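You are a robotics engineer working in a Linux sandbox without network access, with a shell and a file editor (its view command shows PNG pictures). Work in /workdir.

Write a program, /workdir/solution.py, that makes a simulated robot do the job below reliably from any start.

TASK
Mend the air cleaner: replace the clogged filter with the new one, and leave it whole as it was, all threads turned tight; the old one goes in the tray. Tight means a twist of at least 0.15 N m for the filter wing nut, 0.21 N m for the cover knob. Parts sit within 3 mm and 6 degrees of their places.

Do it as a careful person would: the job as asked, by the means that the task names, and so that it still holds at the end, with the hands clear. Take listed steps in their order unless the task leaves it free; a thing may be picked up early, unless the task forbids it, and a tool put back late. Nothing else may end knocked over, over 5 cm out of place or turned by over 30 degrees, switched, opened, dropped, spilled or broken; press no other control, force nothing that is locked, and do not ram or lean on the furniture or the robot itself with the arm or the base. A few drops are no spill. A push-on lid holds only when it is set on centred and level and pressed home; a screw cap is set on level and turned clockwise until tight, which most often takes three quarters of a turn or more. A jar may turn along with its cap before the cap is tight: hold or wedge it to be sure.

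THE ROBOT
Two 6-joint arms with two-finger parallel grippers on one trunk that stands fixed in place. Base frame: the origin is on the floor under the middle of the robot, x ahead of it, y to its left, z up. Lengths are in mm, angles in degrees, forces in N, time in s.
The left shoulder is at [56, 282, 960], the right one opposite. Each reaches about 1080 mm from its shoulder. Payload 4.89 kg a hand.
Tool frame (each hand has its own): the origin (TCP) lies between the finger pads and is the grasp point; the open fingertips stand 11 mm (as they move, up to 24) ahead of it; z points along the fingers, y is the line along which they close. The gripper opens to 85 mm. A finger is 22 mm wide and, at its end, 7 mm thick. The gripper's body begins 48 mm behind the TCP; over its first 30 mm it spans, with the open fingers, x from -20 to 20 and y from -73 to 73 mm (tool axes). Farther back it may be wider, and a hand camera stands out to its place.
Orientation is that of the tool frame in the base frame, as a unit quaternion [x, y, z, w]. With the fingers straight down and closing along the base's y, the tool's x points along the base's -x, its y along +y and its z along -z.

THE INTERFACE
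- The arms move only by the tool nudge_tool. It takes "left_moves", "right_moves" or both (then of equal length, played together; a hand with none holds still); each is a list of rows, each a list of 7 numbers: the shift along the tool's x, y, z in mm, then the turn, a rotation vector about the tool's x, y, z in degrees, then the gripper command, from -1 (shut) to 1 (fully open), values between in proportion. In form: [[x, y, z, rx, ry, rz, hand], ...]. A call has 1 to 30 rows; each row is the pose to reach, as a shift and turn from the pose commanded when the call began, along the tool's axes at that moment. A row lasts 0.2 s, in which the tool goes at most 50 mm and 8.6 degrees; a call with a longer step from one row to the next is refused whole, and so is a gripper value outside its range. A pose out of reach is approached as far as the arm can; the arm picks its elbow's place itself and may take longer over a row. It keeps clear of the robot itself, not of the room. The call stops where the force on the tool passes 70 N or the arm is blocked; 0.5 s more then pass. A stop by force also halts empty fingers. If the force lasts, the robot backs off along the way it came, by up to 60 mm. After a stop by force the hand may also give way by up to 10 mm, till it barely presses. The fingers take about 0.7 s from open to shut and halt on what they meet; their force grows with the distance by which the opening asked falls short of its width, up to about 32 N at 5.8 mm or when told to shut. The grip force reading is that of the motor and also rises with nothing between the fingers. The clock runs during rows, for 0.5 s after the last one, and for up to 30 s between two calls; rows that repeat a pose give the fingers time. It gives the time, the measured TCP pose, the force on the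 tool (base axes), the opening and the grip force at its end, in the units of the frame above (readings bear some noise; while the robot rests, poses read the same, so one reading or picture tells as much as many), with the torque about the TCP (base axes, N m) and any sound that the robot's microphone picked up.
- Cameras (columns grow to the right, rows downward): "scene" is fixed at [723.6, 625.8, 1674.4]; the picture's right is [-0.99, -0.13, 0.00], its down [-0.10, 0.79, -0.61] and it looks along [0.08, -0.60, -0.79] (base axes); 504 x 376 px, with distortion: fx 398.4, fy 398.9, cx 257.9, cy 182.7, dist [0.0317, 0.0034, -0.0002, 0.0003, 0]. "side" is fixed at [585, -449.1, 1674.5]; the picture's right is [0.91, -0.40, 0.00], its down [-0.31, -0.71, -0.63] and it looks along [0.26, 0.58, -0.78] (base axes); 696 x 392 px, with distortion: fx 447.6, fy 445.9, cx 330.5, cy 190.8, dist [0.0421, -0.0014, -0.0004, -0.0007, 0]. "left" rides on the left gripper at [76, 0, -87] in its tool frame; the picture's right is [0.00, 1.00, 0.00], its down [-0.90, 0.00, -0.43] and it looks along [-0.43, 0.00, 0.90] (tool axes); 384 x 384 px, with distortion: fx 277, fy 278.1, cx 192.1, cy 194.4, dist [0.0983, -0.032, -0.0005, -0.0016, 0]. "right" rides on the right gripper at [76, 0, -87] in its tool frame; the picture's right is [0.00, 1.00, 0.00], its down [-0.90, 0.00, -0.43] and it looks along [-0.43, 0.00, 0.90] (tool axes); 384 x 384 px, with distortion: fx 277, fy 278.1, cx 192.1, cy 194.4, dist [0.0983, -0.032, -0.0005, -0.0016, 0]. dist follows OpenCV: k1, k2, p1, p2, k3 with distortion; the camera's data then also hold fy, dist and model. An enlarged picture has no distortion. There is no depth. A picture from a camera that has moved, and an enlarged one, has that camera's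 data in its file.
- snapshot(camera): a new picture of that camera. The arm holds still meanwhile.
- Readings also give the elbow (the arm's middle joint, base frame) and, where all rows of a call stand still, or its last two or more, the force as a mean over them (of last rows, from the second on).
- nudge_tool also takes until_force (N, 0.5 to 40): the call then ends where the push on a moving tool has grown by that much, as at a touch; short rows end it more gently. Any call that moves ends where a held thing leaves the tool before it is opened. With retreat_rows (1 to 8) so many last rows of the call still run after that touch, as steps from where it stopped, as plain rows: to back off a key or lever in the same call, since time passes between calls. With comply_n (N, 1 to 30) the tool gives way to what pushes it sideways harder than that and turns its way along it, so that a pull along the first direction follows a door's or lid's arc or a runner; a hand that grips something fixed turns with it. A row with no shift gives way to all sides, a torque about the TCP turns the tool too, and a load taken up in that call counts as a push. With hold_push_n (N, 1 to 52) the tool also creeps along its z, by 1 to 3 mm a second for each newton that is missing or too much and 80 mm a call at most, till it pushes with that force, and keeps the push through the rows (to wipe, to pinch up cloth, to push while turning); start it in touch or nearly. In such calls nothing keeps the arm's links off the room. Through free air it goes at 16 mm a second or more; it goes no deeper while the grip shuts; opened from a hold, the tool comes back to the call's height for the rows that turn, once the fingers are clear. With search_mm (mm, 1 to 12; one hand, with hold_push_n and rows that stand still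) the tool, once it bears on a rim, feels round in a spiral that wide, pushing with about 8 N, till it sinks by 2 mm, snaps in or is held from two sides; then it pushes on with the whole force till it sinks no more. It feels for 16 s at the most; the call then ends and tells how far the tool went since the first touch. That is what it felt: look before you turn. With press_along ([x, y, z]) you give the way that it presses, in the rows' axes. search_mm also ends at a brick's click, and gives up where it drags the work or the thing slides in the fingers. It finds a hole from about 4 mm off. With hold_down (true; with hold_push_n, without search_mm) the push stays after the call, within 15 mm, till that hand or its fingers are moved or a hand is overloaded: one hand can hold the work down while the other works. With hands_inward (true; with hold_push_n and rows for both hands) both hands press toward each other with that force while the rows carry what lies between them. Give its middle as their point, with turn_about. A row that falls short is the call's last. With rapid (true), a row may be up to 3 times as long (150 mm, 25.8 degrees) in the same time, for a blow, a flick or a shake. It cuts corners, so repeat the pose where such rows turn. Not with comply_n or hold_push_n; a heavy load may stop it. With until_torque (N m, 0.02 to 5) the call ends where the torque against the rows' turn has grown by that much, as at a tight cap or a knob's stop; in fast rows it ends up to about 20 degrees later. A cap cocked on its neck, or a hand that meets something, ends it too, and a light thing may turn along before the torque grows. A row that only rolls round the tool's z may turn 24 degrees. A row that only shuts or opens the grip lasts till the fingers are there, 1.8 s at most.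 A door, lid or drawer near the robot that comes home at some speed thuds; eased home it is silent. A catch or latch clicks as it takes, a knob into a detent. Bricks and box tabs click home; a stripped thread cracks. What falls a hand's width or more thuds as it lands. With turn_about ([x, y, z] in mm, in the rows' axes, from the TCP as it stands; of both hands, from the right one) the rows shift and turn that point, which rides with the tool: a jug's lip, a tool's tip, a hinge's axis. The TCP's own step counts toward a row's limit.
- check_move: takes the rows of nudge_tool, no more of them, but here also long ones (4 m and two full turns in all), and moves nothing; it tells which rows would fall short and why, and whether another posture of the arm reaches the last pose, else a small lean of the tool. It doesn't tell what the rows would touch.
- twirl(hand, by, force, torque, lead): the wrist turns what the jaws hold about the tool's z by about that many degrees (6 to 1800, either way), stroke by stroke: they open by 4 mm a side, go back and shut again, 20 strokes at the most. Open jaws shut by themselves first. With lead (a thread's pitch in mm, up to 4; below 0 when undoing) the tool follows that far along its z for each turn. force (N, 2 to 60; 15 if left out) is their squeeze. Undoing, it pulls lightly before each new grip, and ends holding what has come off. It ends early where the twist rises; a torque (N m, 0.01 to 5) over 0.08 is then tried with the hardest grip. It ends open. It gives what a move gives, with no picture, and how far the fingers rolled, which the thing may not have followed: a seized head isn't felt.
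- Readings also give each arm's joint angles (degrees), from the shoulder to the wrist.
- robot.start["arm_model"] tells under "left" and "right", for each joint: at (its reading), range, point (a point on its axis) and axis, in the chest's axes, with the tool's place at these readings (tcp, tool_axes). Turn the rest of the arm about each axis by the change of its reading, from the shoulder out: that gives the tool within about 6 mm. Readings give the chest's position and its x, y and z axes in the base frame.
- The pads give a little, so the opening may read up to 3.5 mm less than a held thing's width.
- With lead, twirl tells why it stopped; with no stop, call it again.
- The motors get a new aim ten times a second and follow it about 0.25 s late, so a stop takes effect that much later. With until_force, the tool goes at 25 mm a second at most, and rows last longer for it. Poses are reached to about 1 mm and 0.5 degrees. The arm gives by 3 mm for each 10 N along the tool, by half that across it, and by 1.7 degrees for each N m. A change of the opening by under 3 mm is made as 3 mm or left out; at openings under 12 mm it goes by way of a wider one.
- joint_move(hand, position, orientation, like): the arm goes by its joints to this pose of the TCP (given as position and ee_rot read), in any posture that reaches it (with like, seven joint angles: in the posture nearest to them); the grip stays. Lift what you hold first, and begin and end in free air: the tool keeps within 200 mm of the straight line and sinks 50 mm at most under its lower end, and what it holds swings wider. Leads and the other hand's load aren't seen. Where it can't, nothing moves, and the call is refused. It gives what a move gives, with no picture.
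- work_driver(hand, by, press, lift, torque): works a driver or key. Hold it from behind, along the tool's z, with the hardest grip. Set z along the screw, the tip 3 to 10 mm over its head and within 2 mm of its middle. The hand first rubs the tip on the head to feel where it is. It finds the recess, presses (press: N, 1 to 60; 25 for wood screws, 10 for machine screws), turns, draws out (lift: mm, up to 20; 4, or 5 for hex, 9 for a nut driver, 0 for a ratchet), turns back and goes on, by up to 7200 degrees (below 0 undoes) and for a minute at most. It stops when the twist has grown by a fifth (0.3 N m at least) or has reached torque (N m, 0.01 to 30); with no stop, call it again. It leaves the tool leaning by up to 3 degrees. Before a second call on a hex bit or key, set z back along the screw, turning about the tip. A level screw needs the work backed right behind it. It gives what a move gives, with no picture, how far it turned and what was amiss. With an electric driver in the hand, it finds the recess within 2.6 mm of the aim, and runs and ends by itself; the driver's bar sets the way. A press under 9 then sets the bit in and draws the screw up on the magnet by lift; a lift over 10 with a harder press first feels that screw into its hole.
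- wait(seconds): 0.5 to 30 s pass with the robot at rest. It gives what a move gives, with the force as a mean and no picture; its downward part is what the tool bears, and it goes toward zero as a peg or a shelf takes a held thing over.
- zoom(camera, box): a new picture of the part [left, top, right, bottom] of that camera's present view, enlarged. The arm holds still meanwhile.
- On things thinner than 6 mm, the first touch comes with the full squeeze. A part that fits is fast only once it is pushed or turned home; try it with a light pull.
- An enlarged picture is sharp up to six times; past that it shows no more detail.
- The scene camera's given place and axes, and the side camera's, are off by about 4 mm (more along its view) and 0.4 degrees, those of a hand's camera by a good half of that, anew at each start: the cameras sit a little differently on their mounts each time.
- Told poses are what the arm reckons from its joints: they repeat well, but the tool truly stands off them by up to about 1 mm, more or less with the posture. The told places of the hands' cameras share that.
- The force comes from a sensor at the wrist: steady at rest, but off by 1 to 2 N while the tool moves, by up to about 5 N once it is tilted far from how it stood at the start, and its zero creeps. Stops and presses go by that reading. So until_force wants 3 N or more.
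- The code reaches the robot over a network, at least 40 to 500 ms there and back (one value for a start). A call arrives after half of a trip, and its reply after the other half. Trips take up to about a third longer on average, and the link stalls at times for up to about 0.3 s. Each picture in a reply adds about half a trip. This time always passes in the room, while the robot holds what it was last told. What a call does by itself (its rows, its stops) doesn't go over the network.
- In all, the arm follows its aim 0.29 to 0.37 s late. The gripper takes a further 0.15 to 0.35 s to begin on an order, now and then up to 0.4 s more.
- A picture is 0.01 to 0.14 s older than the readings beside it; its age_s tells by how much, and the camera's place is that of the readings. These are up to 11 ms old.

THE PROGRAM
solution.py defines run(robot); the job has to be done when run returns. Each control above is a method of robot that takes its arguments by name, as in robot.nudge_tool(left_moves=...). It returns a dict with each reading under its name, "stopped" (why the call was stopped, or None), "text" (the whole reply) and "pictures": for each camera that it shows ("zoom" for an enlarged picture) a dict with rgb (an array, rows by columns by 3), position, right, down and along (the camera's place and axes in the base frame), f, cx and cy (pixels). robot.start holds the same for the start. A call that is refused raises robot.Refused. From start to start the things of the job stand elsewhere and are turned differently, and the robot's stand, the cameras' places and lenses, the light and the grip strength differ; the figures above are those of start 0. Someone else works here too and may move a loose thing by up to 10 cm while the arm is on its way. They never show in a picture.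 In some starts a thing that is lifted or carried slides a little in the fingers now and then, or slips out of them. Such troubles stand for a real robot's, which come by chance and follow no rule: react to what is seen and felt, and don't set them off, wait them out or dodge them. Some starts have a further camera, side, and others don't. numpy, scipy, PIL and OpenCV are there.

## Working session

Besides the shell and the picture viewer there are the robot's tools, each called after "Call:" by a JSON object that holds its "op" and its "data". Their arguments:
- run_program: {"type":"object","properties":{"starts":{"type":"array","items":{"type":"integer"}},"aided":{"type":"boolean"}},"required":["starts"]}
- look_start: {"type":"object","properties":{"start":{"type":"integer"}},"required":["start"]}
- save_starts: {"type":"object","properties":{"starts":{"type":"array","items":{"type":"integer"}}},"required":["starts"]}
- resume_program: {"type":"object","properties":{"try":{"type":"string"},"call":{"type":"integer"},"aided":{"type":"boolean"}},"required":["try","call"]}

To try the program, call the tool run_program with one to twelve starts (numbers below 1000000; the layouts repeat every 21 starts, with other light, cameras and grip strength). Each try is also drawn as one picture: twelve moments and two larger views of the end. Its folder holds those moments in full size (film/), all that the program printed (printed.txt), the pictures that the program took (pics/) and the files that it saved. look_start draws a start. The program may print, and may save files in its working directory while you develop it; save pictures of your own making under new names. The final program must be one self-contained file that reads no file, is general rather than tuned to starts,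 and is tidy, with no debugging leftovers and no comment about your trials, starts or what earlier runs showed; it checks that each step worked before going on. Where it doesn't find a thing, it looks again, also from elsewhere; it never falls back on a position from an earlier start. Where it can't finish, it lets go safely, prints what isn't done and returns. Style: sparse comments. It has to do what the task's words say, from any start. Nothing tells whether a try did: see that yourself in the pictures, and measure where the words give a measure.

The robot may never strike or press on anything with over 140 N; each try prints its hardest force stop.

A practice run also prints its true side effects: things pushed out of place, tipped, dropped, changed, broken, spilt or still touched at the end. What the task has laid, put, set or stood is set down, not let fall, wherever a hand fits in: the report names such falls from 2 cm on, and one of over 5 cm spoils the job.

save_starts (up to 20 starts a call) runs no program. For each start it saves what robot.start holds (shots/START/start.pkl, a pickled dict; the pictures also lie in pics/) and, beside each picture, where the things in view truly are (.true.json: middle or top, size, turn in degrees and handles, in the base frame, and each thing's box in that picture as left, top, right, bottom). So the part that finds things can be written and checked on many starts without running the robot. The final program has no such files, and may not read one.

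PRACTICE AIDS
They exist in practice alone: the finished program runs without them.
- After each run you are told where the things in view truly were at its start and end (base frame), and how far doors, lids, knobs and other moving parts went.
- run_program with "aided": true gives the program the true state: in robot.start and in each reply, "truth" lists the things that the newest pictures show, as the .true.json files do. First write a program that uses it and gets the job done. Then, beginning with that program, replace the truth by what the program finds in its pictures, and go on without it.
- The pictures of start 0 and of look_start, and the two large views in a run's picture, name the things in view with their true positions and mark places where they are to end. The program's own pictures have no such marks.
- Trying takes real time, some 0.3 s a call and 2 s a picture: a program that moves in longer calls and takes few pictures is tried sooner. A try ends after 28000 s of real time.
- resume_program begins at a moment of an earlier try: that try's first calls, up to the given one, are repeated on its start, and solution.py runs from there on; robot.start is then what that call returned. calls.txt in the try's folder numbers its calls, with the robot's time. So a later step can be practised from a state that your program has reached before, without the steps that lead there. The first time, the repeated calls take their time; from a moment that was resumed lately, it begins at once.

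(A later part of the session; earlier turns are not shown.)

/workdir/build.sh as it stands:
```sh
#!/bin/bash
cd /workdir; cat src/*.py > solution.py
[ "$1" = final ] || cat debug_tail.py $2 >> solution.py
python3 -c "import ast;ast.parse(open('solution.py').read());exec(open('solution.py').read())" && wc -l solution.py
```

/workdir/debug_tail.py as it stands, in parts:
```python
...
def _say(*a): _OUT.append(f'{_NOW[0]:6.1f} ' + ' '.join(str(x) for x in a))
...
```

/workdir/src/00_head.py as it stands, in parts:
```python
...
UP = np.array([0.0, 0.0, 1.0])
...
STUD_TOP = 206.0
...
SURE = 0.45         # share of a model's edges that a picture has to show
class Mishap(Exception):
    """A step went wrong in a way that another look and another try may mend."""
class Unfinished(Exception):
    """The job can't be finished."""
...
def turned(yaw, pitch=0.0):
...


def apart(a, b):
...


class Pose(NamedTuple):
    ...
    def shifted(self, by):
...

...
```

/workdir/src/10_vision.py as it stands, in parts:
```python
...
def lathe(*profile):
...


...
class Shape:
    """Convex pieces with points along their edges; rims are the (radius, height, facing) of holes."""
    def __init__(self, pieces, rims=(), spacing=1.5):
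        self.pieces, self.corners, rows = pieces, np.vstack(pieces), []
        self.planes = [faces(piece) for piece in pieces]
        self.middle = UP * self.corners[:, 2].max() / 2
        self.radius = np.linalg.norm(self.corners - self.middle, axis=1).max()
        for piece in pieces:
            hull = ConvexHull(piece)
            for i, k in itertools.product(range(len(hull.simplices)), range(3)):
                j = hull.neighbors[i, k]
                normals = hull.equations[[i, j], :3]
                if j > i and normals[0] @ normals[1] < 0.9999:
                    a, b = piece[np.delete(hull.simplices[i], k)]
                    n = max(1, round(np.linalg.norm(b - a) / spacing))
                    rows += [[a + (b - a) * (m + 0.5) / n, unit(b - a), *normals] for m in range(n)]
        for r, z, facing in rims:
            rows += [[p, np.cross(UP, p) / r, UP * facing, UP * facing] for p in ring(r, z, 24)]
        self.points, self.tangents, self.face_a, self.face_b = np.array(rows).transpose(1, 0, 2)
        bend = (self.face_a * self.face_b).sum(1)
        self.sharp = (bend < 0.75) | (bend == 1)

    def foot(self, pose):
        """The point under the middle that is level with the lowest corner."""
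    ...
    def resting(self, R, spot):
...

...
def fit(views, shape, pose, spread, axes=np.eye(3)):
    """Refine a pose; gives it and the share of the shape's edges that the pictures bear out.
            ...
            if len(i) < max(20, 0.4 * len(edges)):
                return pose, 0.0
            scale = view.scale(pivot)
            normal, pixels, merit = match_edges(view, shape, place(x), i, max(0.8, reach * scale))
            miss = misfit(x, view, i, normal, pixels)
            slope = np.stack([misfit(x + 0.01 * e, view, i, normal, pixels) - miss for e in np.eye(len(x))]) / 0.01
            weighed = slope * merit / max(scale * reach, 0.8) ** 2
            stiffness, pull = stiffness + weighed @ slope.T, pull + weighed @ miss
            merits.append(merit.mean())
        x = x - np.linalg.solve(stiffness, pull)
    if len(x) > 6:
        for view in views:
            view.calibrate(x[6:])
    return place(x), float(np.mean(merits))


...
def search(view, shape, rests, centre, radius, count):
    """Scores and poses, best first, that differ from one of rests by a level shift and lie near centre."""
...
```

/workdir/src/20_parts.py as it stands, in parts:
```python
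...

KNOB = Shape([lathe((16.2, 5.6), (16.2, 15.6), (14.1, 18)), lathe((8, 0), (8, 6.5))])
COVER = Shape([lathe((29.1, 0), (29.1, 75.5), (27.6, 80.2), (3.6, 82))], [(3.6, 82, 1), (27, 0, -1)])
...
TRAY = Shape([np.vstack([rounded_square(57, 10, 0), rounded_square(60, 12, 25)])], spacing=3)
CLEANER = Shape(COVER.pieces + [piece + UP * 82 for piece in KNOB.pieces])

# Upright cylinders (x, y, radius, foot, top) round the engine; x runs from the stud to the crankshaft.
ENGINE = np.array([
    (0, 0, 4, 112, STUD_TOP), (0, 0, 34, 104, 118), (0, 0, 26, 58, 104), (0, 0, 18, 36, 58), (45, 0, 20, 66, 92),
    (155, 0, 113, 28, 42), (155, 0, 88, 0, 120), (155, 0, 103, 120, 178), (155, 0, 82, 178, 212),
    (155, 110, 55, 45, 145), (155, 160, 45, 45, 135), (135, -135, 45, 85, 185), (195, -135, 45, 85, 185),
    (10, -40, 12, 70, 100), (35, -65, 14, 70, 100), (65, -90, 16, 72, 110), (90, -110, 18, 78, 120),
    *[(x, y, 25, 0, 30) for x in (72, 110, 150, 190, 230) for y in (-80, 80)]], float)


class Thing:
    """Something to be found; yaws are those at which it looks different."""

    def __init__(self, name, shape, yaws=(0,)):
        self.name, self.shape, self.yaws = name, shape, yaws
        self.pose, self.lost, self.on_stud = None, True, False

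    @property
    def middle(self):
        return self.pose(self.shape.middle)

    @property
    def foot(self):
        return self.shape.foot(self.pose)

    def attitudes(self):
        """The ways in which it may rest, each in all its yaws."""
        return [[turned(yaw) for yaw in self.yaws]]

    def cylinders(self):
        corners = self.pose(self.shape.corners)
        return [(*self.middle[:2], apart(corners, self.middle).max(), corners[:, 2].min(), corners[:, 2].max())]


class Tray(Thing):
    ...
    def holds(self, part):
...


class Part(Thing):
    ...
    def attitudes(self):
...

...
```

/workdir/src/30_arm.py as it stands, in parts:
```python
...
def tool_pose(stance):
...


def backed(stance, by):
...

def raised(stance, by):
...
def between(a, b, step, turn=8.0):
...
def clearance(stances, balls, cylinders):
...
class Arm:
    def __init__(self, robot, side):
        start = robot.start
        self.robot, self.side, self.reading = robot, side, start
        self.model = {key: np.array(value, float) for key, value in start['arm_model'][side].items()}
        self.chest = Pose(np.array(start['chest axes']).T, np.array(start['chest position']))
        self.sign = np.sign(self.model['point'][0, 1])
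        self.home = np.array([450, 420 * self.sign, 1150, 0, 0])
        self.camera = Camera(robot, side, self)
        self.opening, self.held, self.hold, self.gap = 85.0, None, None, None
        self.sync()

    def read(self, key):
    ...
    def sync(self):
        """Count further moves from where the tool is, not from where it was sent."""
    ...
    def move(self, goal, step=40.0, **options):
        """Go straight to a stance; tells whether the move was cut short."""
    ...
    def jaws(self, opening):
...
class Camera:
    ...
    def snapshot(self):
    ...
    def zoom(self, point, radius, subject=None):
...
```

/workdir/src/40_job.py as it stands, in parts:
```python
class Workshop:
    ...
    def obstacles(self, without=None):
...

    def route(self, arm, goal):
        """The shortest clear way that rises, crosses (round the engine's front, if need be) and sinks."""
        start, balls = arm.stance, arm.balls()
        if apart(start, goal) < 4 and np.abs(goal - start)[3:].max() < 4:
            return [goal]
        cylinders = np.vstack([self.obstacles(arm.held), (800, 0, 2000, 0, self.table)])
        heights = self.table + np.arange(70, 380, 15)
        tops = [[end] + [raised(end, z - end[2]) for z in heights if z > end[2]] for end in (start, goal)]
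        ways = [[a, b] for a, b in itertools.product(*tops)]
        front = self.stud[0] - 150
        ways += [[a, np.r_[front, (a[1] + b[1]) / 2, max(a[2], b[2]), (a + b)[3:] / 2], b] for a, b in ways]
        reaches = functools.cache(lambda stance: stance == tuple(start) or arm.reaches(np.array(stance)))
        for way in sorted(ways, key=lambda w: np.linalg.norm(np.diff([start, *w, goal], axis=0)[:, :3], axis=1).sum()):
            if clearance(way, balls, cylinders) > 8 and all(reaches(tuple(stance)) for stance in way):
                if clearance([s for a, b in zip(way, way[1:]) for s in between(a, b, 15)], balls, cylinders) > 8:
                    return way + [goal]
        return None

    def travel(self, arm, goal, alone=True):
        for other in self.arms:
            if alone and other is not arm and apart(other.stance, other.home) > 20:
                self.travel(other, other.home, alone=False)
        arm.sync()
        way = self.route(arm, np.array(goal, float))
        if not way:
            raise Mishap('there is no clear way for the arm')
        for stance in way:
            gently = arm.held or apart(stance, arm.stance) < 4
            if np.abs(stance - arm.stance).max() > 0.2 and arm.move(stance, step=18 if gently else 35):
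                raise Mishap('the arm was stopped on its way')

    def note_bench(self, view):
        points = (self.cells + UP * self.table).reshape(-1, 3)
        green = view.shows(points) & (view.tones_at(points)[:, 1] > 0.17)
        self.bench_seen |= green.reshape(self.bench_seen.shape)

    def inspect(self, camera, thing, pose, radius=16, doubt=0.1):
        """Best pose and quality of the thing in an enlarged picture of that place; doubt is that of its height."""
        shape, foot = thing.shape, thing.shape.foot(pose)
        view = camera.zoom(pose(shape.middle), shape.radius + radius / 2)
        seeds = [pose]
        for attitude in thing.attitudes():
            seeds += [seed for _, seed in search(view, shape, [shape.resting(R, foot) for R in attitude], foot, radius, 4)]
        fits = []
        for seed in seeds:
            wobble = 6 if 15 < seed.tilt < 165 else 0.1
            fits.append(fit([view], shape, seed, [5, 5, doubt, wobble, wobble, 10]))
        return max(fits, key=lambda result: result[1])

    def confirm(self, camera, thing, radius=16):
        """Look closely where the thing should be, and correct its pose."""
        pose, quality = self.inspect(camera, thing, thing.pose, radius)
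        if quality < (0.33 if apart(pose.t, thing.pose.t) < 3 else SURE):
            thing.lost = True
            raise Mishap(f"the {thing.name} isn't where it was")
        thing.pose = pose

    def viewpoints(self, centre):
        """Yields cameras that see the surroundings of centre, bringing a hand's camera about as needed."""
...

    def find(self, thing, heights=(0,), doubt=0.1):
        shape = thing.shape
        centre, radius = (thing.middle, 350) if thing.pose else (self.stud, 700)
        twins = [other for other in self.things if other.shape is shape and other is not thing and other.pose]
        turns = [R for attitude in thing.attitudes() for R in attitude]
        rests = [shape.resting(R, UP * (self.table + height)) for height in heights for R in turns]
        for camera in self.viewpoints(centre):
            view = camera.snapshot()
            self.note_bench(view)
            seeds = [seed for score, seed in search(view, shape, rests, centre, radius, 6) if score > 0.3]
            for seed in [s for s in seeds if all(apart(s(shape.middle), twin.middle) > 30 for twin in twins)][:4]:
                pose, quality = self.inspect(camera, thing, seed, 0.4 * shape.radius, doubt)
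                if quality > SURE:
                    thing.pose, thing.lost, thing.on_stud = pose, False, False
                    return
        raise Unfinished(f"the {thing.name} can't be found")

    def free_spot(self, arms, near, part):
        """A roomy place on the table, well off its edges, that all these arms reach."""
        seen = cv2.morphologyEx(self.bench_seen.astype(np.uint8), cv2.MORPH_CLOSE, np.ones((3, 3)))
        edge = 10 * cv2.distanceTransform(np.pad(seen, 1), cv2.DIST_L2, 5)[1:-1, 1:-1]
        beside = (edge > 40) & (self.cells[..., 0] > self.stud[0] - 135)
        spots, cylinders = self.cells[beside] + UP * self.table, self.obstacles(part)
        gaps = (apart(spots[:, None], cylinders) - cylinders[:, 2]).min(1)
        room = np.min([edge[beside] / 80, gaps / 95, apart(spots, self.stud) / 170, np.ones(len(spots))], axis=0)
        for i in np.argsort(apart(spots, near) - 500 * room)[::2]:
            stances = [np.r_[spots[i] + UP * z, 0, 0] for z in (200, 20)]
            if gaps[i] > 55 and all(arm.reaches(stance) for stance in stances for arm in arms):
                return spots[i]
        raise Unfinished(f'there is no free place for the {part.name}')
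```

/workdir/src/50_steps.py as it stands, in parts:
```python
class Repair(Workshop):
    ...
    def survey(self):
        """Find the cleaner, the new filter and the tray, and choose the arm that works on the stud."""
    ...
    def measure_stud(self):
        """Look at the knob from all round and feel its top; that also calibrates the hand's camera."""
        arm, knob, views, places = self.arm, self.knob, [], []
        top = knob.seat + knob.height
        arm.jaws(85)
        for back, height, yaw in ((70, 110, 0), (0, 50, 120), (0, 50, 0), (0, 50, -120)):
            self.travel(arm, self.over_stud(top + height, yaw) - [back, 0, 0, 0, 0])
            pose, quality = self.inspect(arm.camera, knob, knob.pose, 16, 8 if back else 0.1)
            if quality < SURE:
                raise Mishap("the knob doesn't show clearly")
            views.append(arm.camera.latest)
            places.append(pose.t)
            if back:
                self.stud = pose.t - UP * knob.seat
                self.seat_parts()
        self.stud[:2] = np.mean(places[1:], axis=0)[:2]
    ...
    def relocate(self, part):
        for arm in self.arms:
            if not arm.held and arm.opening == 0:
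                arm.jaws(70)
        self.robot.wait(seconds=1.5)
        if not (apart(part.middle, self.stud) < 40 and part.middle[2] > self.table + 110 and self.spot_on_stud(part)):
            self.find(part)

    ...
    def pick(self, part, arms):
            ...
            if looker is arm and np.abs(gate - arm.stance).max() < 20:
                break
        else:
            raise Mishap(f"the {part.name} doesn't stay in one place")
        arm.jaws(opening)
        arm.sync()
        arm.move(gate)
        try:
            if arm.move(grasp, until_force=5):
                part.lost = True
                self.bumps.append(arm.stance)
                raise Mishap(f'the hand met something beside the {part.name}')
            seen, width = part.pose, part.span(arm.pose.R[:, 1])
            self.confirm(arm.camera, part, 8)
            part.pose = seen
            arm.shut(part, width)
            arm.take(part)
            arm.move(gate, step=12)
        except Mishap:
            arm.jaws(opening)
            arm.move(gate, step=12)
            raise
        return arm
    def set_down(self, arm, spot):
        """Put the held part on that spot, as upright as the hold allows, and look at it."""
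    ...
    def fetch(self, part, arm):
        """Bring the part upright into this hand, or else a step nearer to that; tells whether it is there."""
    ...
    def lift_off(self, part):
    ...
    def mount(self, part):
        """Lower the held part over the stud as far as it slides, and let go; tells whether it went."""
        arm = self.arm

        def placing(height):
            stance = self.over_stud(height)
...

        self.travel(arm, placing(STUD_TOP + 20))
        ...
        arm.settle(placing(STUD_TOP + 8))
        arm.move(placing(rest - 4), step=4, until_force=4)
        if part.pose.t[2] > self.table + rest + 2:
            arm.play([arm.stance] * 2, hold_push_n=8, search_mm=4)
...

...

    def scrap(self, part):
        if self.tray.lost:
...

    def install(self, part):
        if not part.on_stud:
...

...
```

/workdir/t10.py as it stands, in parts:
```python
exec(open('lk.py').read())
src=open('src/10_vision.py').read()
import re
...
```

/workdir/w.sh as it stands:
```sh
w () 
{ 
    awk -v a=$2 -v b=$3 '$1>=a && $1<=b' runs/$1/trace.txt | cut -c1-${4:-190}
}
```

View /workdir/v/a.png

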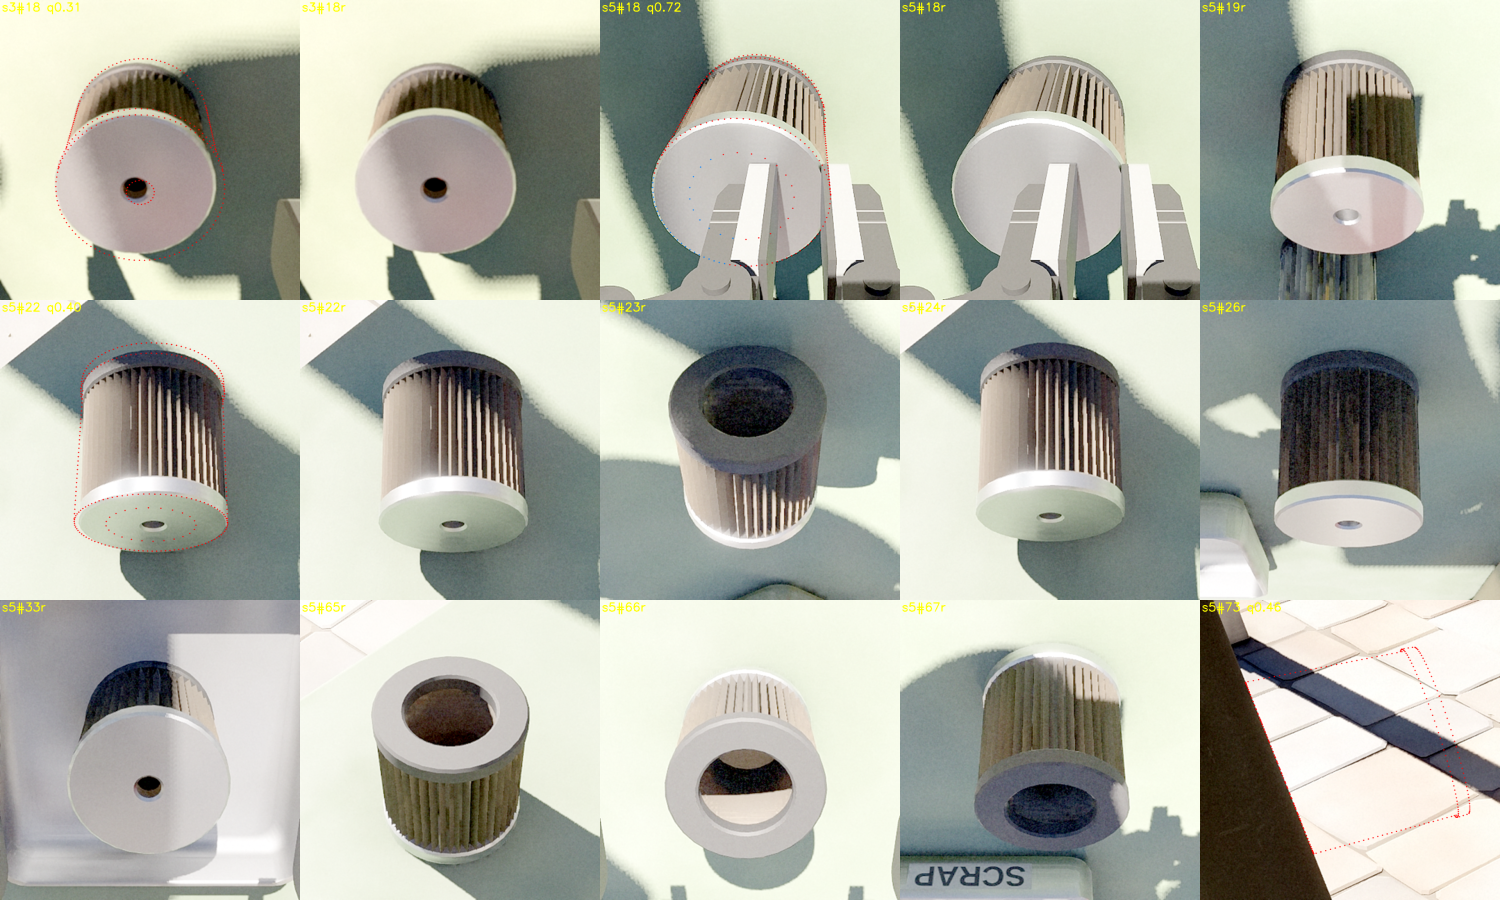

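```bash
cd /workdir && . w.sh; w 018_start5 436 441 | head; python3 - <<'E'
p='src/10_vision.py'; s=open(p).read()
s=s.replace("""        self.sharp = (bend < 0.75) | (bend == 1)
""","""        self.sharp = (bend < 0.75) | (bend == 1)
        self.weights = np.where(bend == 1, 4.0, 1.0)
""")
s=s.replace("merits.append(merit.mean())","merits.append(np.average(merit, weights=shape.weights[i]))")
open(p,'w').write(s)
p='src/20_parts.py'; s=open(p).read()
s=s.replace("lathe((8, 0), (8, 6.5))])","lathe((8, 0), (8, 6.5))], [(3.3, 0, -1)])")
s=s.replace("CLEANER = Shape(COVER.pieces + [piece + UP * 82 for piece in KNOB.pieces])","CLEANER = Shape(COVER.pieces + [piece + UP * 82 for piece in KNOB.pieces])")
open(p,'w').write(s)

p='src/30_arm.py'; s=open(p).read()
s=s.replace("""        self.opening, self.held, self.hold, self.gap = 85.0, None, None, None
""","""        self.opening, self.snagged = 85.0, False
        self.held, self.hold, self.gap = None, None, None
""")
open(p,'w').write(s)

p='src/40_job.py'; s=open(p).read()
a=s.index("    def route("); b=s.index("    def note_bench(")
s=s[:a]+'''    def route(self, arm, goal):
        """The shortest clear way that rises, crosses and sinks; if need be, it turns upright half way."""
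        start, balls = arm.stance, arm.balls()
        if apart(start, goal) < 4 and np.abs(goal - start)[3:].max() < 4:
            return [goal]
        cylinders = np.vstack([self.obstacles(arm.held), (800, 0, 2000, 0, self.table)])
        heights = self.table + np.arange(70, 380, 15)
        tops = [[end] + [raised(end, z - end[2]) for z in heights if z > end[2]] for end in (start, goal)]
        ways = []
        for a, b in itertools.product(*tops):
            x, y, z = *(a + b)[:2] / 2, max(a[2], b[2])
            vias = [[x, y, z], [min(x, self.stud[0] - 150), y, z]]
            options = [[a, b]] + [[a, np.r_[via, a[3], 0], np.r_[via, b[3], 0], b] for via in vias]
            ways += options[2:] if arm.snagged else options
        reaches = functools.cache(lambda stance: stance == tuple(start) or arm.reaches(np.array(stance)))
        for way in sorted(ways, key=lambda w: np.linalg.norm(np.diff([start, *w, goal], axis=0)[:, :3], axis=1).sum()):
            if clearance(way, balls, cylinders) > 8 and all(reaches(tuple(stance)) for stance in way):
                path = [stance for a, b in zip(way, way[1:]) for stance in between(a, b, 15)]
                if clearance(path, balls, cylinders) > 8 and all(reaches(tuple(stance)) for stance in path[2::3]):
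                    return way + [goal]
        return None

    def travel(self, arm, goal, alone=True):
        for other in self.arms:
            if alone and other is not arm and apart(other.stance, other.home) > 20:
                self.travel(other, other.home, alone=False)
        arm.sync()
        way = self.route(arm, np.array(goal, float))
        arm.snagged = False
        if not way:
            raise Mishap('there is no clear way for the arm')
        for stance in way:
            gently = arm.held or apart(stance, arm.stance) < 4
            if np.abs(stance - arm.stance).max() > 0.2 and arm.move(stance, step=18 if gently else 35):
                arm.snagged = True
                raise Mishap('the arm was stopped on its way')

'''+s[b:]
a=s.index("    def inspect("); b=s.index("    def confirm(")
s=s[:a]+'''    def inspect(self, camera, thing, pose, radius=16, doubt=0):
        """Best pose and quality of the thing in an enlarged picture of that place; doubt is that of its height."""
        shape, foot = thing.shape, thing.shape.foot(pose)
        view = camera.zoom(pose(shape.middle), shape.radius + radius / 2)
        seeds, fits = [pose], []
        for attitude in thing.attitudes():
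            rests = [shape.resting(R, foot) for R in attitude]
            seeds += [seed for _, seed in search(view, shape, rests, foot, radius, 4)]
        for seed in seeds:
            wobble = 6 if 15 < seed.tilt < 165 else 0.1
            fits.append(fit([view], shape, seed, [5, 5, max(doubt, 4), wobble, wobble, 10]))
        pose, quality = max(fits, key=lambda result: result[1])
        if not doubt:
            ray = pose(shape.middle) - view.position
            pose = pose.shifted(ray * (foot[2] - shape.foot(pose)[2]) / ray[2])
        return pose, quality

'''+s[b:]
s=s.replace("apart(pose.t, thing.pose.t) < 3 else SURE","apart(pose(thing.shape.middle), thing.middle) < 5 else SURE")
a=s.index("    def find("); b=s.index("    def free_spot(")
s=s[:a]+'''    def find(self, thing, heights=(0,), doubt=0):
        shape = thing.shape
        centre, radius = (thing.middle, 350) if thing.pose else (self.stud, 700)
        twins = [other.middle for other in self.things if other.shape is shape and other is not thing and other.pose]
        turns = [R for attitude in thing.attitudes() for R in attitude]
        rests = [shape.resting(R, UP * (self.table + height)) for height in heights for R in turns]

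        def possible(spot):
            on_bench = self.bench_seen[apart(self.cells, spot) < shape.radius + 60].any()
            return on_bench and spot[0] > self.stud[0] - 230 and all(apart(spot, twin) > 30 for twin in twins)

        for camera in self.viewpoints(centre):
            view = camera.snapshot()
            self.note_bench(view)
            seeds = [seed for score, seed in search(view, shape, rests, centre, radius, 8) if score > 0.3]
            best, found = SURE + 0.05, None
            for seed in [seed for seed in seeds if possible(seed(shape.middle))][:4]:
                if best < 0.65:
                    pose, quality = self.inspect(camera, thing, seed, 0.4 * shape.radius, doubt)
                    best, found = (quality, pose) if quality > best else (best, found)
            if found:
                thing.pose, thing.lost, thing.on_stud = found, False, False
                return
        raise Unfinished(f"the {thing.name} can't be found")

'''+s[b:]
open(p,'w').write(s)

p='src/50_steps.py'; s=open(p).read()
s=s.replace("16, 8 if back else 0.1)","16, 8 if back else 0)")
s=s.replace("""            if arm.move(grasp, until_force=5):
                part.lost = True
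                self.bumps.append(arm.stance)
                raise Mishap(f'the hand met something beside the {part.name}')
""","""            if arm.move(grasp, until_force=5):
                self.bumps.append(arm.stance)
                if part.height < 30 or np.linalg.norm(arm.stance[:3] - grasp[:3]) > 10:
                    part.lost = True
                    raise Mishap(f'the hand met something beside the {part.name}')
                arm.move(backed(arm.stance, 2))
""")
s=s.replace("""        arm.move(placing(rest - 4), step=4, until_force=4)
""","""        for push in (4, 9):
            if part.pose.t[2] > self.table + rest + 2:
                arm.move(placing(rest - 4), step=4, until_force=push)
""")
a=s.index("    def scrap("); b=s.index("    def install(")
s=s[:a]+'''    def place_in_tray(self, arms):
        """The arm that reaches into the tray, and the spot nearest to its middle."""
        for shorts, arm in itertools.product(((0, 10), (20, 28)), arms):
            for short in shorts:
                spot = self.tray.pose.t + [-short, 0, 4]
                if all(arm.reaches(np.r_[spot + [5, 0, self.old.grip + z], 0, 0]) for z in (0, 110)):
                    return arm, spot
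        raise Unfinished("the tray can't be reached")

    def scrap(self, part):
        if self.tray.lost:
            self.find(self.tray)
        if part.on_stud:
            self.lift_off(part)
        arms = sorted(self.arms, key=lambda arm: (not arm.held, arm is not self.arm))
        arm, spot = self.place_in_tray(arms)
        if not self.fetch(part, arm):
            return False
        self.travel(arm, np.r_[spot + [0, 0, part.grip + 110], 0, 0])
        self.confirm(arm.camera, self.tray, 30)
        chosen, spot = self.place_in_tray(sorted(self.arms, key=lambda other: other is not arm))
        if chosen is not arm:
            return False
        self.set_down(arm, spot)
        self.confirm(arm.camera, self.tray, 30)
        return self.tray.holds(part) and part.pose.tilt < 15

'''+s[b:]
open(p,'w').write(s)
E
cat > x_probe.py <<'E'

def _probe(robot):
    r = Repair(robot); r.survey(); r.measure_stud(); arm = r.arm; S = r.stud
    arm.jaws(0)
    def corner(sign):
        p = arm.pose; a, b = p(np.array([11., 0, 24.4])) - S, p(np.array([-11., 0, 24.4])) - S
        return (a if (a[2] - b[2]) * sign > 0 else b).round(1)
    def at(c, yaw, lean, sign):
        R = tool_pose([0, 0, 0, yaw, lean]).R
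        a, b = R @ [11, 0, 24.4], R @ [-11, 0, 24.4]
        return np.r_[S + c - (a if (a[2] - b[2]) * sign > 0 else b), yaw, lean]
    out = []
    r.travel(arm, at([-40, 140, 90], -30, 30, -1))
    for x, y in ((30, 88), (42, 88), (54, 88), (66, 88), (54, 104), (66, 118), (80, 118), (54, 72), (42, 72), (42, 56), (30, 56)):
        arm.move(at([x, y, 52], -30, 30, -1), until_force=5)
        hit = arm.move(at([x, y, 6], -30, 30, -1), step=4, until_force=4)
        out.append(f'down {x} {y} {hit} {corner(-1)}')
        arm.move(raised(arm.stance, S[2] + 52 - corner(-1)[2] - S[2]), step=15)
    arm.move(backed(arm.stance, 80))
    for yaw, lean in ((-90, 45), (0, 45)):
        d = turned(yaw)[:, 0]
        for z in (110, 95, 80, 65, 52, 40, 28):
            r.travel(arm, at(-70 * d + [0, 0, z], yaw, lean, 1))
            hit = arm.move(at(-5 * d + [0, 0, z], yaw, lean, 1), step=5, until_force=4)
            out.append(f'side {yaw} {z} {hit} {corner(1)} {arm.read("force")}')
            arm.move(at(-70 * d + [0, 0, z], yaw, lean, 1), step=15)
            _say(out[-1])
    open('probe.txt', 'w').write('\n'.join(out))
_run = _probe
E
./build.sh dev x_probe.py
```

```text
 437.7 PRINT Trying again: the clogged filter slipped out of the fingers.
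 437.7 > relocate clogged filter
 438.5     play l 1 [691.7 119.9 815.4  -0.2   0.5] at [690.9 120.3 814. ] 0 w 34.0 Fz 0.3 Mz 0.01 [-0.1  0.6]  stopped in row 1 (left hand): the force on the tool passed i
 441.0 > find clogged filter
 441.0   snap#17 left
 441.0   inspect#18 left clogged filter [692.5 105.3 765.1] yaw 1 tilt 180 moved [ 0.5  0.5 -0. ] q 0.72 true [693.0, 104.0, 765.0] yaw -96.0 tilt 0
 441.0 > pick clogged filter 
 441.0   PLAN clogged filter tilt 180 right [688.  105.3 785.7   0.   30. ] 72
1272 solution.py
```

Call:
{"op": "run_program", "data": {"starts": [4], "aided": true}}

```text
start 4: the program ran to its end; ended at 203 s after 103 calls; force stops 0; side effects: none; picture: runs/019_start4/film.png
truly, at the start (base frame, mm): new filter middle [759.0, 114.0, 765.0], turned 168.0 degrees; air cleaner cover middle [820.0, 250.0, 893.0], turned -90.0 degrees; cover knob middle [820.0, 250.0, 943.0], turned -90.0 degrees; scrap pan top [822.0, -27.0, 744.0], turned 41.0 degrees
truly, at the end (base frame, mm): new filter middle [759.0, 114.0, 765.0], turned 168.0 degrees; air cleaner cover middle [820.0, 250.0, 893.0], turned -90.0 degrees; cover knob middle [820.0, 250.0, 943.0], turned -90.0 degrees; scrap pan top [822.0, -27.0, 744.0], turned 41.0 degrees; tray middle [822.0, -27.0, 752.0], turned 41.0 degrees
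cpu 5
```

```bash
cd /workdir && cat runs/019_start4/probe.txt; grep STUD runs/019_start4/trace.txt
```

```text
down 30 88 False [29.9 89.1  6.2]
down 42 88 True [41.2 89.  32.3]
down 54 88 True [54.7 88.1 37.6]
down 66 88 True [65.7 88.  37.5]
down 54 104 True [ 54.  103.5  37.6]
down 66 118 True [ 66.1 119.3  23.7]
down 80 118 True [ 80.6 118.4  24.7]
down 54 72 True [53.7 70.4 37.7]
down 42 72 True [42.2 72.2 33. ]
down 42 56 True [41.9 67.7 50.1]
down 30 56 True [40.5 66.5 48.1]
side -90 110 True [ -0.3  31.9 110. ] [ 0.3  3.2 -0.2]
side -90 95 True [-0.  22.8 94.3] [ 0.6  2.7 -1.4]
side -90 80 True [ 0.3 17.8 80.7] [2.2 3.  0.3]
side -90 65 True [ 0.5 17.3 65. ] [ 1.3  3.9 -0.4]
side -90 52 True [-0.6 18.  52.1] [ 1.7  3.3 -0.3]
side -90 40 True [-0.  14.1 39.1] [ 1.   3.6 -1.3]
side -90 28 False [-0.3  5.  29.1] [ 1.   2.1 -0.6]
side 0 110 True [-31.6  -0.6 109.6] [-1.   0.6  0.9]
side 0 95 True [-22.    0.2  94.2] [-0.7  0.5 -0.8]
side 0 80 True [-17.9  -0.1  79.3] [-1.   1.2  0.2]
side 0 65 True [-17.    0.2  64.9] [-0.5  0.8 -0.4]
side 0 52 True [-17.6   0.2  51.3] [-1.5  0.7  0.2]
side 0 40 True [-12.4   0.1  37.6] [-1.2  0.3 -2.9]
side 0 28 False [-4.5  0.1 28. ] [-0.6  1.2  1.2]  37.1 STUD [819.2 250.6 739.8] 0 [0.88, 0.45, 2.04, -0.25, 0.22, -0.11, 0.81]
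```

```bash
cd /workdir && python3 - <<'E'
p='src/20_parts.py'; s=open(p).read()
a=s.index("ENGINE = "); b=s.index("class Thing:")
s=s[:a]+'''ENGINE = np.array([
    (0, 0, 4, 112, STUD_TOP), (0, 0, 33, 104, 118), (0, 0, 24, 90, 104), (0, 0, 18, 44, 90), (0, 0, 14, 32, 44),
    (45, 0, 20, 66, 92), (155, 0, 88, 0, 120), (155, 0, 103, 120, 178), (155, 0, 82, 178, 212),
    (155, 110, 55, 45, 145), (155, 160, 45, 45, 135), (135, -135, 45, 85, 185), (195, -135, 45, 85, 185),
    (10, -40, 12, 70, 100), (35, -65, 14, 70, 100), (65, -90, 16, 72, 110), (90, -110, 18, 78, 120),
    *[(63, y, 12, 0, 38) for y in range(-91, 92, 14)],
    *[(x, y, 26, 0, 38) for x in range(80, 240, 30) for y in (-78, 78)],
    *[(x, y, 18, 0, 25) for x in range(70, 240, 24) for y in (-100, 100)]], float)


'''+s[b:]
open(p,'w').write(s)
p='src/50_steps.py'; s=open(p).read()
s=s.replace("""            if not arm.held and arm.opening == 0:
                arm.jaws(70)
""","""            if not arm.held and arm.opening == 0:
                arm.move(backed(arm.stance, 40), step=15)
                arm.jaws(70)
""")
open(p,'w').write(s)
E
cat > x_drop.py <<'E'

import random
_play0 = Arm.play
_DROP = dict(rng=None, left={}, armed=None)
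def _dropping(self, stances, **k):
    import inspect as _i
    D = _DROP
    if D['rng'] is None: D['rng'] = random.Random(int(abs(self.robot.start['right_position'][1]) * 1000))
    rng = D['rng']
    names = [f.function for f in _i.stack()[:12]]
    if self.held and 'travel' in names and len(stances) >= 4 and D['left'].setdefault(self.held.name, 1) > 0 and rng.random() < 0.6:
        n = rng.randrange(1, len(stances))
        D['left'][self.held.name] -= 1
        part = self.held; self.held = None
        rows, way = [], stances[:n + 1]
        _play0(self, stances[:max(1, n - 2)])
        self.opening = min(85, self.gap + 8)
        _play0(self, stances[max(1, n - 2):n + 2])
        part.pose = self.pose @ self.hold
        _say('DROP', part.name, part.middle)
        self.robot.wait(seconds=1.0)
        self.held = part; self.opening = 0
        return _play0(self, [self.stance])
    return _play0(self, stances, **k)
Arm.play = _dropping
E
./build.sh dev x_drop.py; python3 t11.py | grep -E "^(1|2|9|11|12|19) "
```

```text
1271 solution.py
1 150.0 [ -2. -77.] left left [816.4  71.4 786.7  45.   15. ] 72 gap 16.4 0.2 s
2 -150.0 [27. 55.] right right [844.8 -91.1 799.8 -60.   30. ] 72 gap 4.6 2.3 s
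9 100.0 [-30. -79.] left left [790.  21. 787.  30.   0.] 72 gap 13.7 0.1 s
11 50.0 [-18. -48.] left left [798.8  -1.2 785.8  45.   30. ] 72 gap 14.4 0.6 s
12 200.0 [-70.   6.] left left [750. 206. 794.   0.   0.] 72 gap 10.4 0.2 s
19 200.0 [-37. -46.] left left [780.8 153.4 786.7  15.   15. ] 72 gap 12.8 0.4 s
```

Call:
{"op": "run_program", "data": {"starts": [2,3,5,19,21,22,25,27,28,34,35,38], "aided": true}}

```text
start 2: the program ran to its end; ended at 434 s after 243 calls; force stops 0; side effects: air filter old was dropped, not set down; picture: runs/020_start2/film.png
truly, at the start (base frame, mm): new filter middle [847.0, -95.0, 765.0], turned 7.0 degrees; air cleaner cover middle [820.0, -150.0, 893.0], turned -90.0 degrees; cover knob middle [820.0, -150.0, 943.0], turned -90.0 degrees; scrap pan top [802.0, -274.0, 744.0], turned 116.0 degrees
truly, at the end (base frame, mm): new filter middle [847.0, -95.0, 765.0], turned 7.0 degrees; air cleaner cover middle [881.0, -393.0, 768.0], turned -154.0 degrees; filter wing nut middle [688.0, -380.0, 749.0], turned -14.0 degrees; cover knob middle [767.0, -452.0, 749.0], turned 48.0 degrees; clogged filter middle [858.0, -482.0, 764.0], turned 136.0 degrees; scrap pan top [802.0, -274.0, 744.0], turned 116.0 degrees
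197 Trying again: the cover slipped out of the fingers.
415 Trying again: the clogged filter slipped out of the fingers.
420 Stopped: the clogged filter can't be reached. Not done: put the clogged filter in the tray, fit the new filter, fit the wing nut, fit the cover, fit the knob.
cpu 23

start 3: the program ran to its end; ended at 633 s after 351 calls; force stops 4, the hardest at 73 N; side effects: none; picture: runs/020_start3/film.png
truly, at the start (base frame, mm): new filter middle [764.0, 85.0, 765.0], turned -9.0 degrees; air cleaner cover middle [820.0, 250.0, 893.0], turned -90.0 degrees; cover knob middle [820.0, 250.0, 943.0], turned -90.0 degrees; scrap pan top [860.0, -60.0, 744.0], turned -90.0 degrees
truly, at the end (base frame, mm): new filter middle [820.0, 250.0, 883.0], turned -15.0 degrees; air cleaner cover middle [809.0, 308.0, 781.0], turned -90.0 degrees; filter wing nut middle [811.0, 297.0, 831.0], turned -107.0 degrees; cover knob middle [864.0, 396.0, 749.0], turned -58.0 degrees; clogged filter middle [861.0, -63.0, 769.0], turned -89.0 degrees; scrap pan top [860.0, -60.0, 744.0], turned -90.0 degrees
162 Trying again: the knob slipped out of the fingers.
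196 Trying again: the cover slipped out of the fingers.
374 Trying again: the wing nut slipped out of the fingers.
420 Trying again: the clogged filter slipped out of the fingers.
488 Trying again: the new filter slipped out of the fingers.
514 Trying again: the new filter slipped out of the fingers.
554 Trying again: the arm was stopped on its way.
556 Trying again: the arm was stopped on its way.
582 Trying again: the wing nut doesn't stay in one place.
588 Trying again: the arm was stopped on its way.
590 Trying again: the arm was stopped on its way.
594 Trying again: the arm was stopped on its way.
596 Trying again: the arm was stopped on its way.
599 Trying again: the arm was stopped on its way.
603 Trying again: the arm was stopped on its way.
608 Trying again: the arm was stopped on its way.
610 Trying again: the arm was stopped on its way.
614 Trying again: the arm was stopped on its way.
616 Trying again: the arm was stopped on its way.
619 Trying again: the arm was stopped on its way.
619 Stopped: it went wrong too often. Not done: fit the wing nut, fit the cover, fit the knob.
624 Trying again: the arm was stopped on its way.
cpu 71

start 5: the program ran to its end; ended at 972 s after 488 calls; force stops 0; side effects: none; picture: runs/020_start5/film.png
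truly, at the start (base frame, mm): new filter middle [800.0, 95.0, 765.0], turned 165.0 degrees; air cleaner cover middle [820.0, 200.0, 893.0], turned -90.0 degrees; cover knob middle [820.0, 200.0, 943.0], turned -90.0 degrees; scrap pan top [860.0, -110.0, 744.0], turned -90.0 degrees
truly, at the end (base frame, mm): new filter middle [820.0, 200.0, 883.0], turned 150.0 degrees; air cleaner cover middle [821.0, 200.0, 893.0], turned -90.0 degrees; filter wing nut middle [820.0, 200.0, 917.0], turned 142.0 degrees; cover knob middle [820.0, 200.0, 943.0], turned -177.0 degrees; clogged filter middle [858.0, -111.0, 769.0], turned -135.0 degrees; scrap pan top [860.0, -110.0, 744.0], turned -90.0 degrees
181 Trying again: the knob slipped out of the fingers.
223 Trying again: the cover slipped out of the fingers.
444 Trying again: the wing nut slipped out of the fingers.
530 Trying again: the clogged filter slipped out of the fingers.
963 The air cleaner is whole again, with the new filter; the clogged one is in the tray.
cpu 62

start 19: the program ran to its end; ended at 496 s after 255 calls; force stops 0; side effects: air filter old was dropped, not set down; picture: runs/020_start19/film.png
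truly, at the start (base frame, mm): new filter middle [783.0, 154.0, 765.0], turned -103.0 degrees; air cleaner cover middle [820.0, 200.0, 893.0], turned -90.0 degrees; cover knob middle [820.0, 200.0, 943.0], turned -90.0 degrees; scrap pan top [865.0, 3.0, 744.0], turned -4.0 degrees
truly, at the end (base frame, mm): new filter middle [783.0, 154.0, 765.0], turned -103.0 degrees; air cleaner cover middle [807.0, 264.0, 781.0], turned -90.0 degrees; filter wing nut middle [791.0, 325.0, 749.0], turned -165.0 degrees; cover knob middle [766.0, 298.0, 749.0], turned 169.0 degrees; clogged filter middle [690.0, 60.0, 765.0], turned 17.0 degrees; scrap pan top [865.0, 2.0, 744.0], turned -4.0 degrees
186 Trying again: the knob slipped out of the fingers.
221 Trying again: the cover slipped out of the fingers.
428 Trying again: the wing nut slipped out of the fingers.
475 Trying again: the clogged filter slipped out of the fingers.
480 Stopped: the clogged filter can't be reached. Not done: put the clogged filter in the tray, fit the new filter, fit the wing nut, fit the cover, fit the knob.
cpu 45

start 21: the program ran to its end; ended at 943 s after 533 calls; force stops 0; side effects: air filter old was dropped, not set down; picture: runs/020_start21/film.png
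truly, at the start (base frame, mm): new filter middle [664.0, 53.0, 765.0], turned -56.0 degrees; air cleaner cover middle [820.0, 150.0, 893.0], turned -90.0 degrees; cover knob middle [820.0, 150.0, 943.0], turned -90.0 degrees; scrap pan top [799.0, -69.0, 744.0], turned 74.0 degrees
truly, at the end (base frame, mm): new filter middle [820.0, 149.0, 883.0], turned -55.0 degrees; air cleaner cover middle [820.0, 149.0, 893.0], turned -90.0 degrees; cover knob middle [820.0, 150.0, 943.0], turned -12.0 degrees; clogged filter middle [804.0, -74.0, 769.0], turned -173.0 degrees; scrap pan top [805.0, -73.0, 744.0], turned 75.0 degrees
164 Trying again: the knob slipped out of the fingers.
411 Trying again: the clogged filter slipped out of the fingers.
503 Trying again: the new filter slipped out of the fingers.
935 The air cleaner is whole again, with the new filter; the clogged one is in the tray.
cpu 45

start 22: the program ran to its end; ended at 1301 s after 586 calls; force stops 0; side effects: none; picture: runs/020_start22/film.png
truly, at the start (base frame, mm): new filter middle [818.0, 72.0, 765.0], turned 129.0 degrees; air cleaner cover middle [820.0, 150.0, 893.0], turned -90.0 degrees; cover knob middle [820.0, 150.0, 943.0], turned -90.0 degrees; scrap pan top [860.0, -160.0, 744.0], turned -90.0 degrees
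truly, at the end (base frame, mm): air cleaner cover middle [820.0, 150.0, 893.0], turned -101.0 degrees; cover knob middle [820.0, 150.0, 943.0], turned 134.0 degrees; clogged filter middle [858.0, -160.0, 769.0], turned -60.0 degrees; scrap pan top [860.0, -160.0, 744.0], turned -90.0 degrees
200 Trying again: the knob slipped out of the fingers.
246 Trying again: the cover slipped out of the fingers.
464 Trying again: the wing nut slipped out of the fingers.
514 Trying again: the clogged filter slipped out of the fingers.
662 Trying again: the new filter slipped out of the fingers.
680 Trying again: the new filter isn't where it was.
974 Trying again: the cover slipped out of the fingers.
1034 Trying again: the knob isn't where it was.
1064 Trying again: the knob isn't where it was.
1292 The air cleaner is whole again, with the new filter; the clogged one is in the tray.
cpu 118

start 25: the program ran to its end; ended at 442 s after 252 calls; force stops 0; side effects: air filter old was dropped, not set down; picture: runs/020_start25/film.png
truly, at the start (base frame, mm): new filter middle [759.0, 115.0, 765.0], turned 168.0 degrees; air cleaner cover middle [820.0, 250.0, 893.0], turned -90.0 degrees; cover knob middle [820.0, 250.0, 943.0], turned -90.0 degrees; scrap pan top [822.0, -27.0, 744.0], turned 41.0 degrees
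truly, at the end (base frame, mm): new filter middle [755.0, 117.0, 765.0], turned 168.0 degrees; air cleaner cover middle [714.0, 375.0, 781.0], turned -90.0 degrees; cover knob middle [789.0, 449.0, 749.0], turned 47.0 degrees; clogged filter middle [857.0, 111.0, 763.0], turned 21.0 degrees; scrap pan top [822.0, -27.0, 744.0], turned 41.0 degrees
196 Trying again: the cover slipped out of the fingers.
420 Trying again: the clogged filter slipped out of the fingers.
426 Stopped: the clogged filter can't be reached. Not done: put the clogged filter in the tray, fit the new filter, fit the wing nut, fit the cover, fit the knob.
cpu 22

start 27: the program ran to its end; ended at 962 s after 456 calls; force stops 0; side effects: none; picture: runs/020_start27/film.png
truly, at the start (base frame, mm): new filter middle [753.0, -22.0, 765.0], turned -36.0 degrees; air cleaner cover middle [820.0, 100.0, 893.0], turned -90.0 degrees; cover knob middle [820.0, 100.0, 943.0], turned -90.0 degrees; scrap pan top [860.0, -210.0, 744.0], turned -90.0 degrees
truly, at the end (base frame, mm): new filter middle [820.0, 100.0, 883.0], turned -45.0 degrees; air cleaner cover middle [820.0, 100.0, 893.0], turned -26.0 degrees; cover knob middle [992.0, 53.0, 756.0], turned -39.0 degrees; clogged filter middle [859.0, -212.0, 769.0], turned 12.0 degrees; scrap pan top [860.0, -210.0, 744.0], turned -90.0 degrees
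188 Trying again: the knob slipped out of the fingers.
230 Trying again: the cover slipped out of the fingers.
446 Trying again: the wing nut slipped out of the fingers.
498 Trying again: the clogged filter slipped out of the fingers.
649 Trying again: the new filter slipped out of the fingers.
914 Trying again: the cover isn't where it was.
953 Stopped: the knob can't be reached. Not done: fit the knob.
cpu 78

start 28: the program ran to its end; ended at 991 s after 447 calls; force stops 0; side effects: none; picture: runs/020_start28/film.png
truly, at the start (base frame, mm): new filter middle [838.0, -19.0, 765.0], turned 30.0 degrees; air cleaner cover middle [820.0, 150.0, 893.0], turned -90.0 degrees; cover knob middle [820.0, 150.0, 943.0], turned -90.0 degrees; scrap pan top [860.0, -160.0, 744.0], turned -90.0 degrees
truly, at the end (base frame, mm): new filter middle [721.0, -39.0, 764.0], turned -180.0 degrees; air cleaner cover middle [781.0, 318.0, 781.0], turned -90.0 degrees; filter wing nut middle [803.0, 221.0, 749.0], turned 55.0 degrees; cover knob middle [686.0, 68.0, 749.0], turned 179.0 degrees; clogged filter middle [863.0, -159.0, 769.0], turned -66.0 degrees; scrap pan top [860.0, -160.0, 744.0], turned -90.0 degrees
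174 Trying again: the knob slipped out of the fingers.
217 Trying again: the cover slipped out of the fingers.
411 Trying again: the wing nut slipped out of the fingers.
457 Trying again: the clogged filter slipped out of the fingers.
590 Trying again: the new filter slipped out of the fingers.
705 Trying again: the new filter doesn't stay in one place.
732 Trying again: the new filter doesn't stay in one place.
760 Trying again: the new filter doesn't stay in one place.
788 Trying again: the new filter doesn't stay in one place.
817 Trying again: the new filter doesn't stay in one place.
845 Trying again: the new filter doesn't stay in one place.
872 Trying again: the new filter doesn't stay in one place.
900 Trying again: the new filter doesn't stay in one place.
928 Trying again: the new filter doesn't stay in one place.
953 Trying again: the new filter doesn't stay in one place.
982 Trying again: the new filter doesn't stay in one place.
982 Stopped: it went wrong too often. Not done: fit the new filter, fit the wing nut, fit the cover, fit the knob.
cpu 106

start 34: the program ran to its end; ended at 771 s after 423 calls; force stops 0; side effects: air filter old on the floor; air filter old was dropped, not set down; picture: runs/020_start34/film.png
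truly, at the start (base frame, mm): new filter middle [743.0, 33.0, 765.0], turned 56.0 degrees; air cleaner cover middle [820.0, 150.0, 893.0], turned -90.0 degrees; cover knob middle [820.0, 150.0, 943.0], turned -90.0 degrees; scrap pan top [766.0, -136.0, 744.0], turned -110.0 degrees
truly, at the end (base frame, mm): new filter middle [743.0, 33.0, 765.0], turned 56.0 degrees; air cleaner cover middle [1107.0, 599.0, 769.0], turned 41.0 degrees; filter wing nut middle [779.0, 337.0, 749.0], turned -4.0 degrees; cover knob middle [805.0, 213.0, 749.0], turned -177.0 degrees; clogged filter middle [1222.0, -680.0, 24.0], turned -120.0 degrees; scrap pan top [766.0, -136.0, 744.0], turned -110.0 degrees
185 Trying again: the knob slipped out of the fingers.
223 Trying again: the cover slipped out of the fingers.
439 Trying again: the wing nut slipped out of the fingers.
494 Trying again: the clogged filter slipped out of the fingers.
514 Trying again: the clogged filter isn't where it was.
533 Trying again: the clogged filter isn't where it was.
550 Trying again: the clogged filter isn't where it was.
564 Trying again: the clogged filter isn't where it was.
582 Trying again: the clogged filter isn't where it was.
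600 Trying again: the clogged filter isn't where it was.
639 Trying again: the clogged filter isn't where it was.
667 Trying again: the clogged filter isn't where it was.
684 Trying again: the clogged filter isn't where it was.
696 Trying again: the clogged filter isn't where it was.
762 Stopped: the clogged filter can't be found. Not done: put the clogged filter in the tray, fit the new filter, fit the wing nut, fit the cover, fit the knob.
cpu 164

start 35: the program ran to its end; ended at 359 s after 215 calls; force stops 0; side effects: none; picture: runs/020_start35/film.png
truly, at the start (base frame, mm): new filter middle [751.0, 36.0, 765.0], turned -178.0 degrees; air cleaner cover middle [820.0, 150.0, 893.0], turned -90.0 degrees; cover knob middle [820.0, 150.0, 943.0], turned -90.0 degrees; scrap pan top [825.0, -94.0, 744.0], turned -13.0 degrees
truly, at the end (base frame, mm): new filter middle [751.0, 34.0, 765.0], turned -175.0 degrees; air cleaner cover middle [855.0, 151.0, 945.0], turned -179.0 degrees; filter wing nut middle [820.0, 150.0, 917.0], turned -90.0 degrees; cover knob middle [691.0, -122.0, 749.0], turned 79.0 degrees; clogged filter middle [820.0, 150.0, 883.0], turned -90.0 degrees; scrap pan top [825.0, -94.0, 744.0], turned -13.0 degrees
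175 Trying again: the knob slipped out of the fingers.
214 Trying again: the cover slipped out of the fingers.
296 Trying again: the wing nut doesn't show on the stud.
351 Stopped: the wing nut can't be found. Not done: take off the wing nut, put the clogged filter in the tray, fit the new filter, fit the wing nut, fit the cover, fit the knob.
cpu 83

start 38: the program ran to its end; ended at 1228 s after 571 calls; force stops 0; side effects: none; picture: runs/020_start38/film.png
truly, at the start (base frame, mm): new filter middle [784.0, -10.0, 765.0], turned -85.0 degrees; air cleaner cover middle [820.0, 150.0, 893.0], turned -90.0 degrees; cover knob middle [820.0, 150.0, 943.0], turned -90.0 degrees; scrap pan top [860.0, -160.0, 744.0], turned -90.0 degrees
truly, at the end (base frame, mm): air cleaner cover middle [820.0, 150.0, 893.0], turned -139.0 degrees; cover knob middle [877.0, 288.0, 749.0], turned -124.0 degrees; clogged filter middle [859.0, -160.0, 769.0], turned -105.0 degrees; scrap pan top [860.0, -160.0, 744.0], turned -90.0 degrees
183 Trying again: the knob slipped out of the fingers.
220 Trying again: the cover slipped out of the fingers.
445 Trying again: the wing nut slipped out of the fingers.
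494 Trying again: the clogged filter slipped out of the fingers.
652 Trying again: the new filter slipped out of the fingers.
1040 Trying again: the cover slipped out of the fingers.
1151 Trying again: the knob slipped out of the fingers.
1172 Trying again: the knob isn't where it was.
1209 Stopped: the knob can't be reached. Not done: fit the knob.
cpu 127
```

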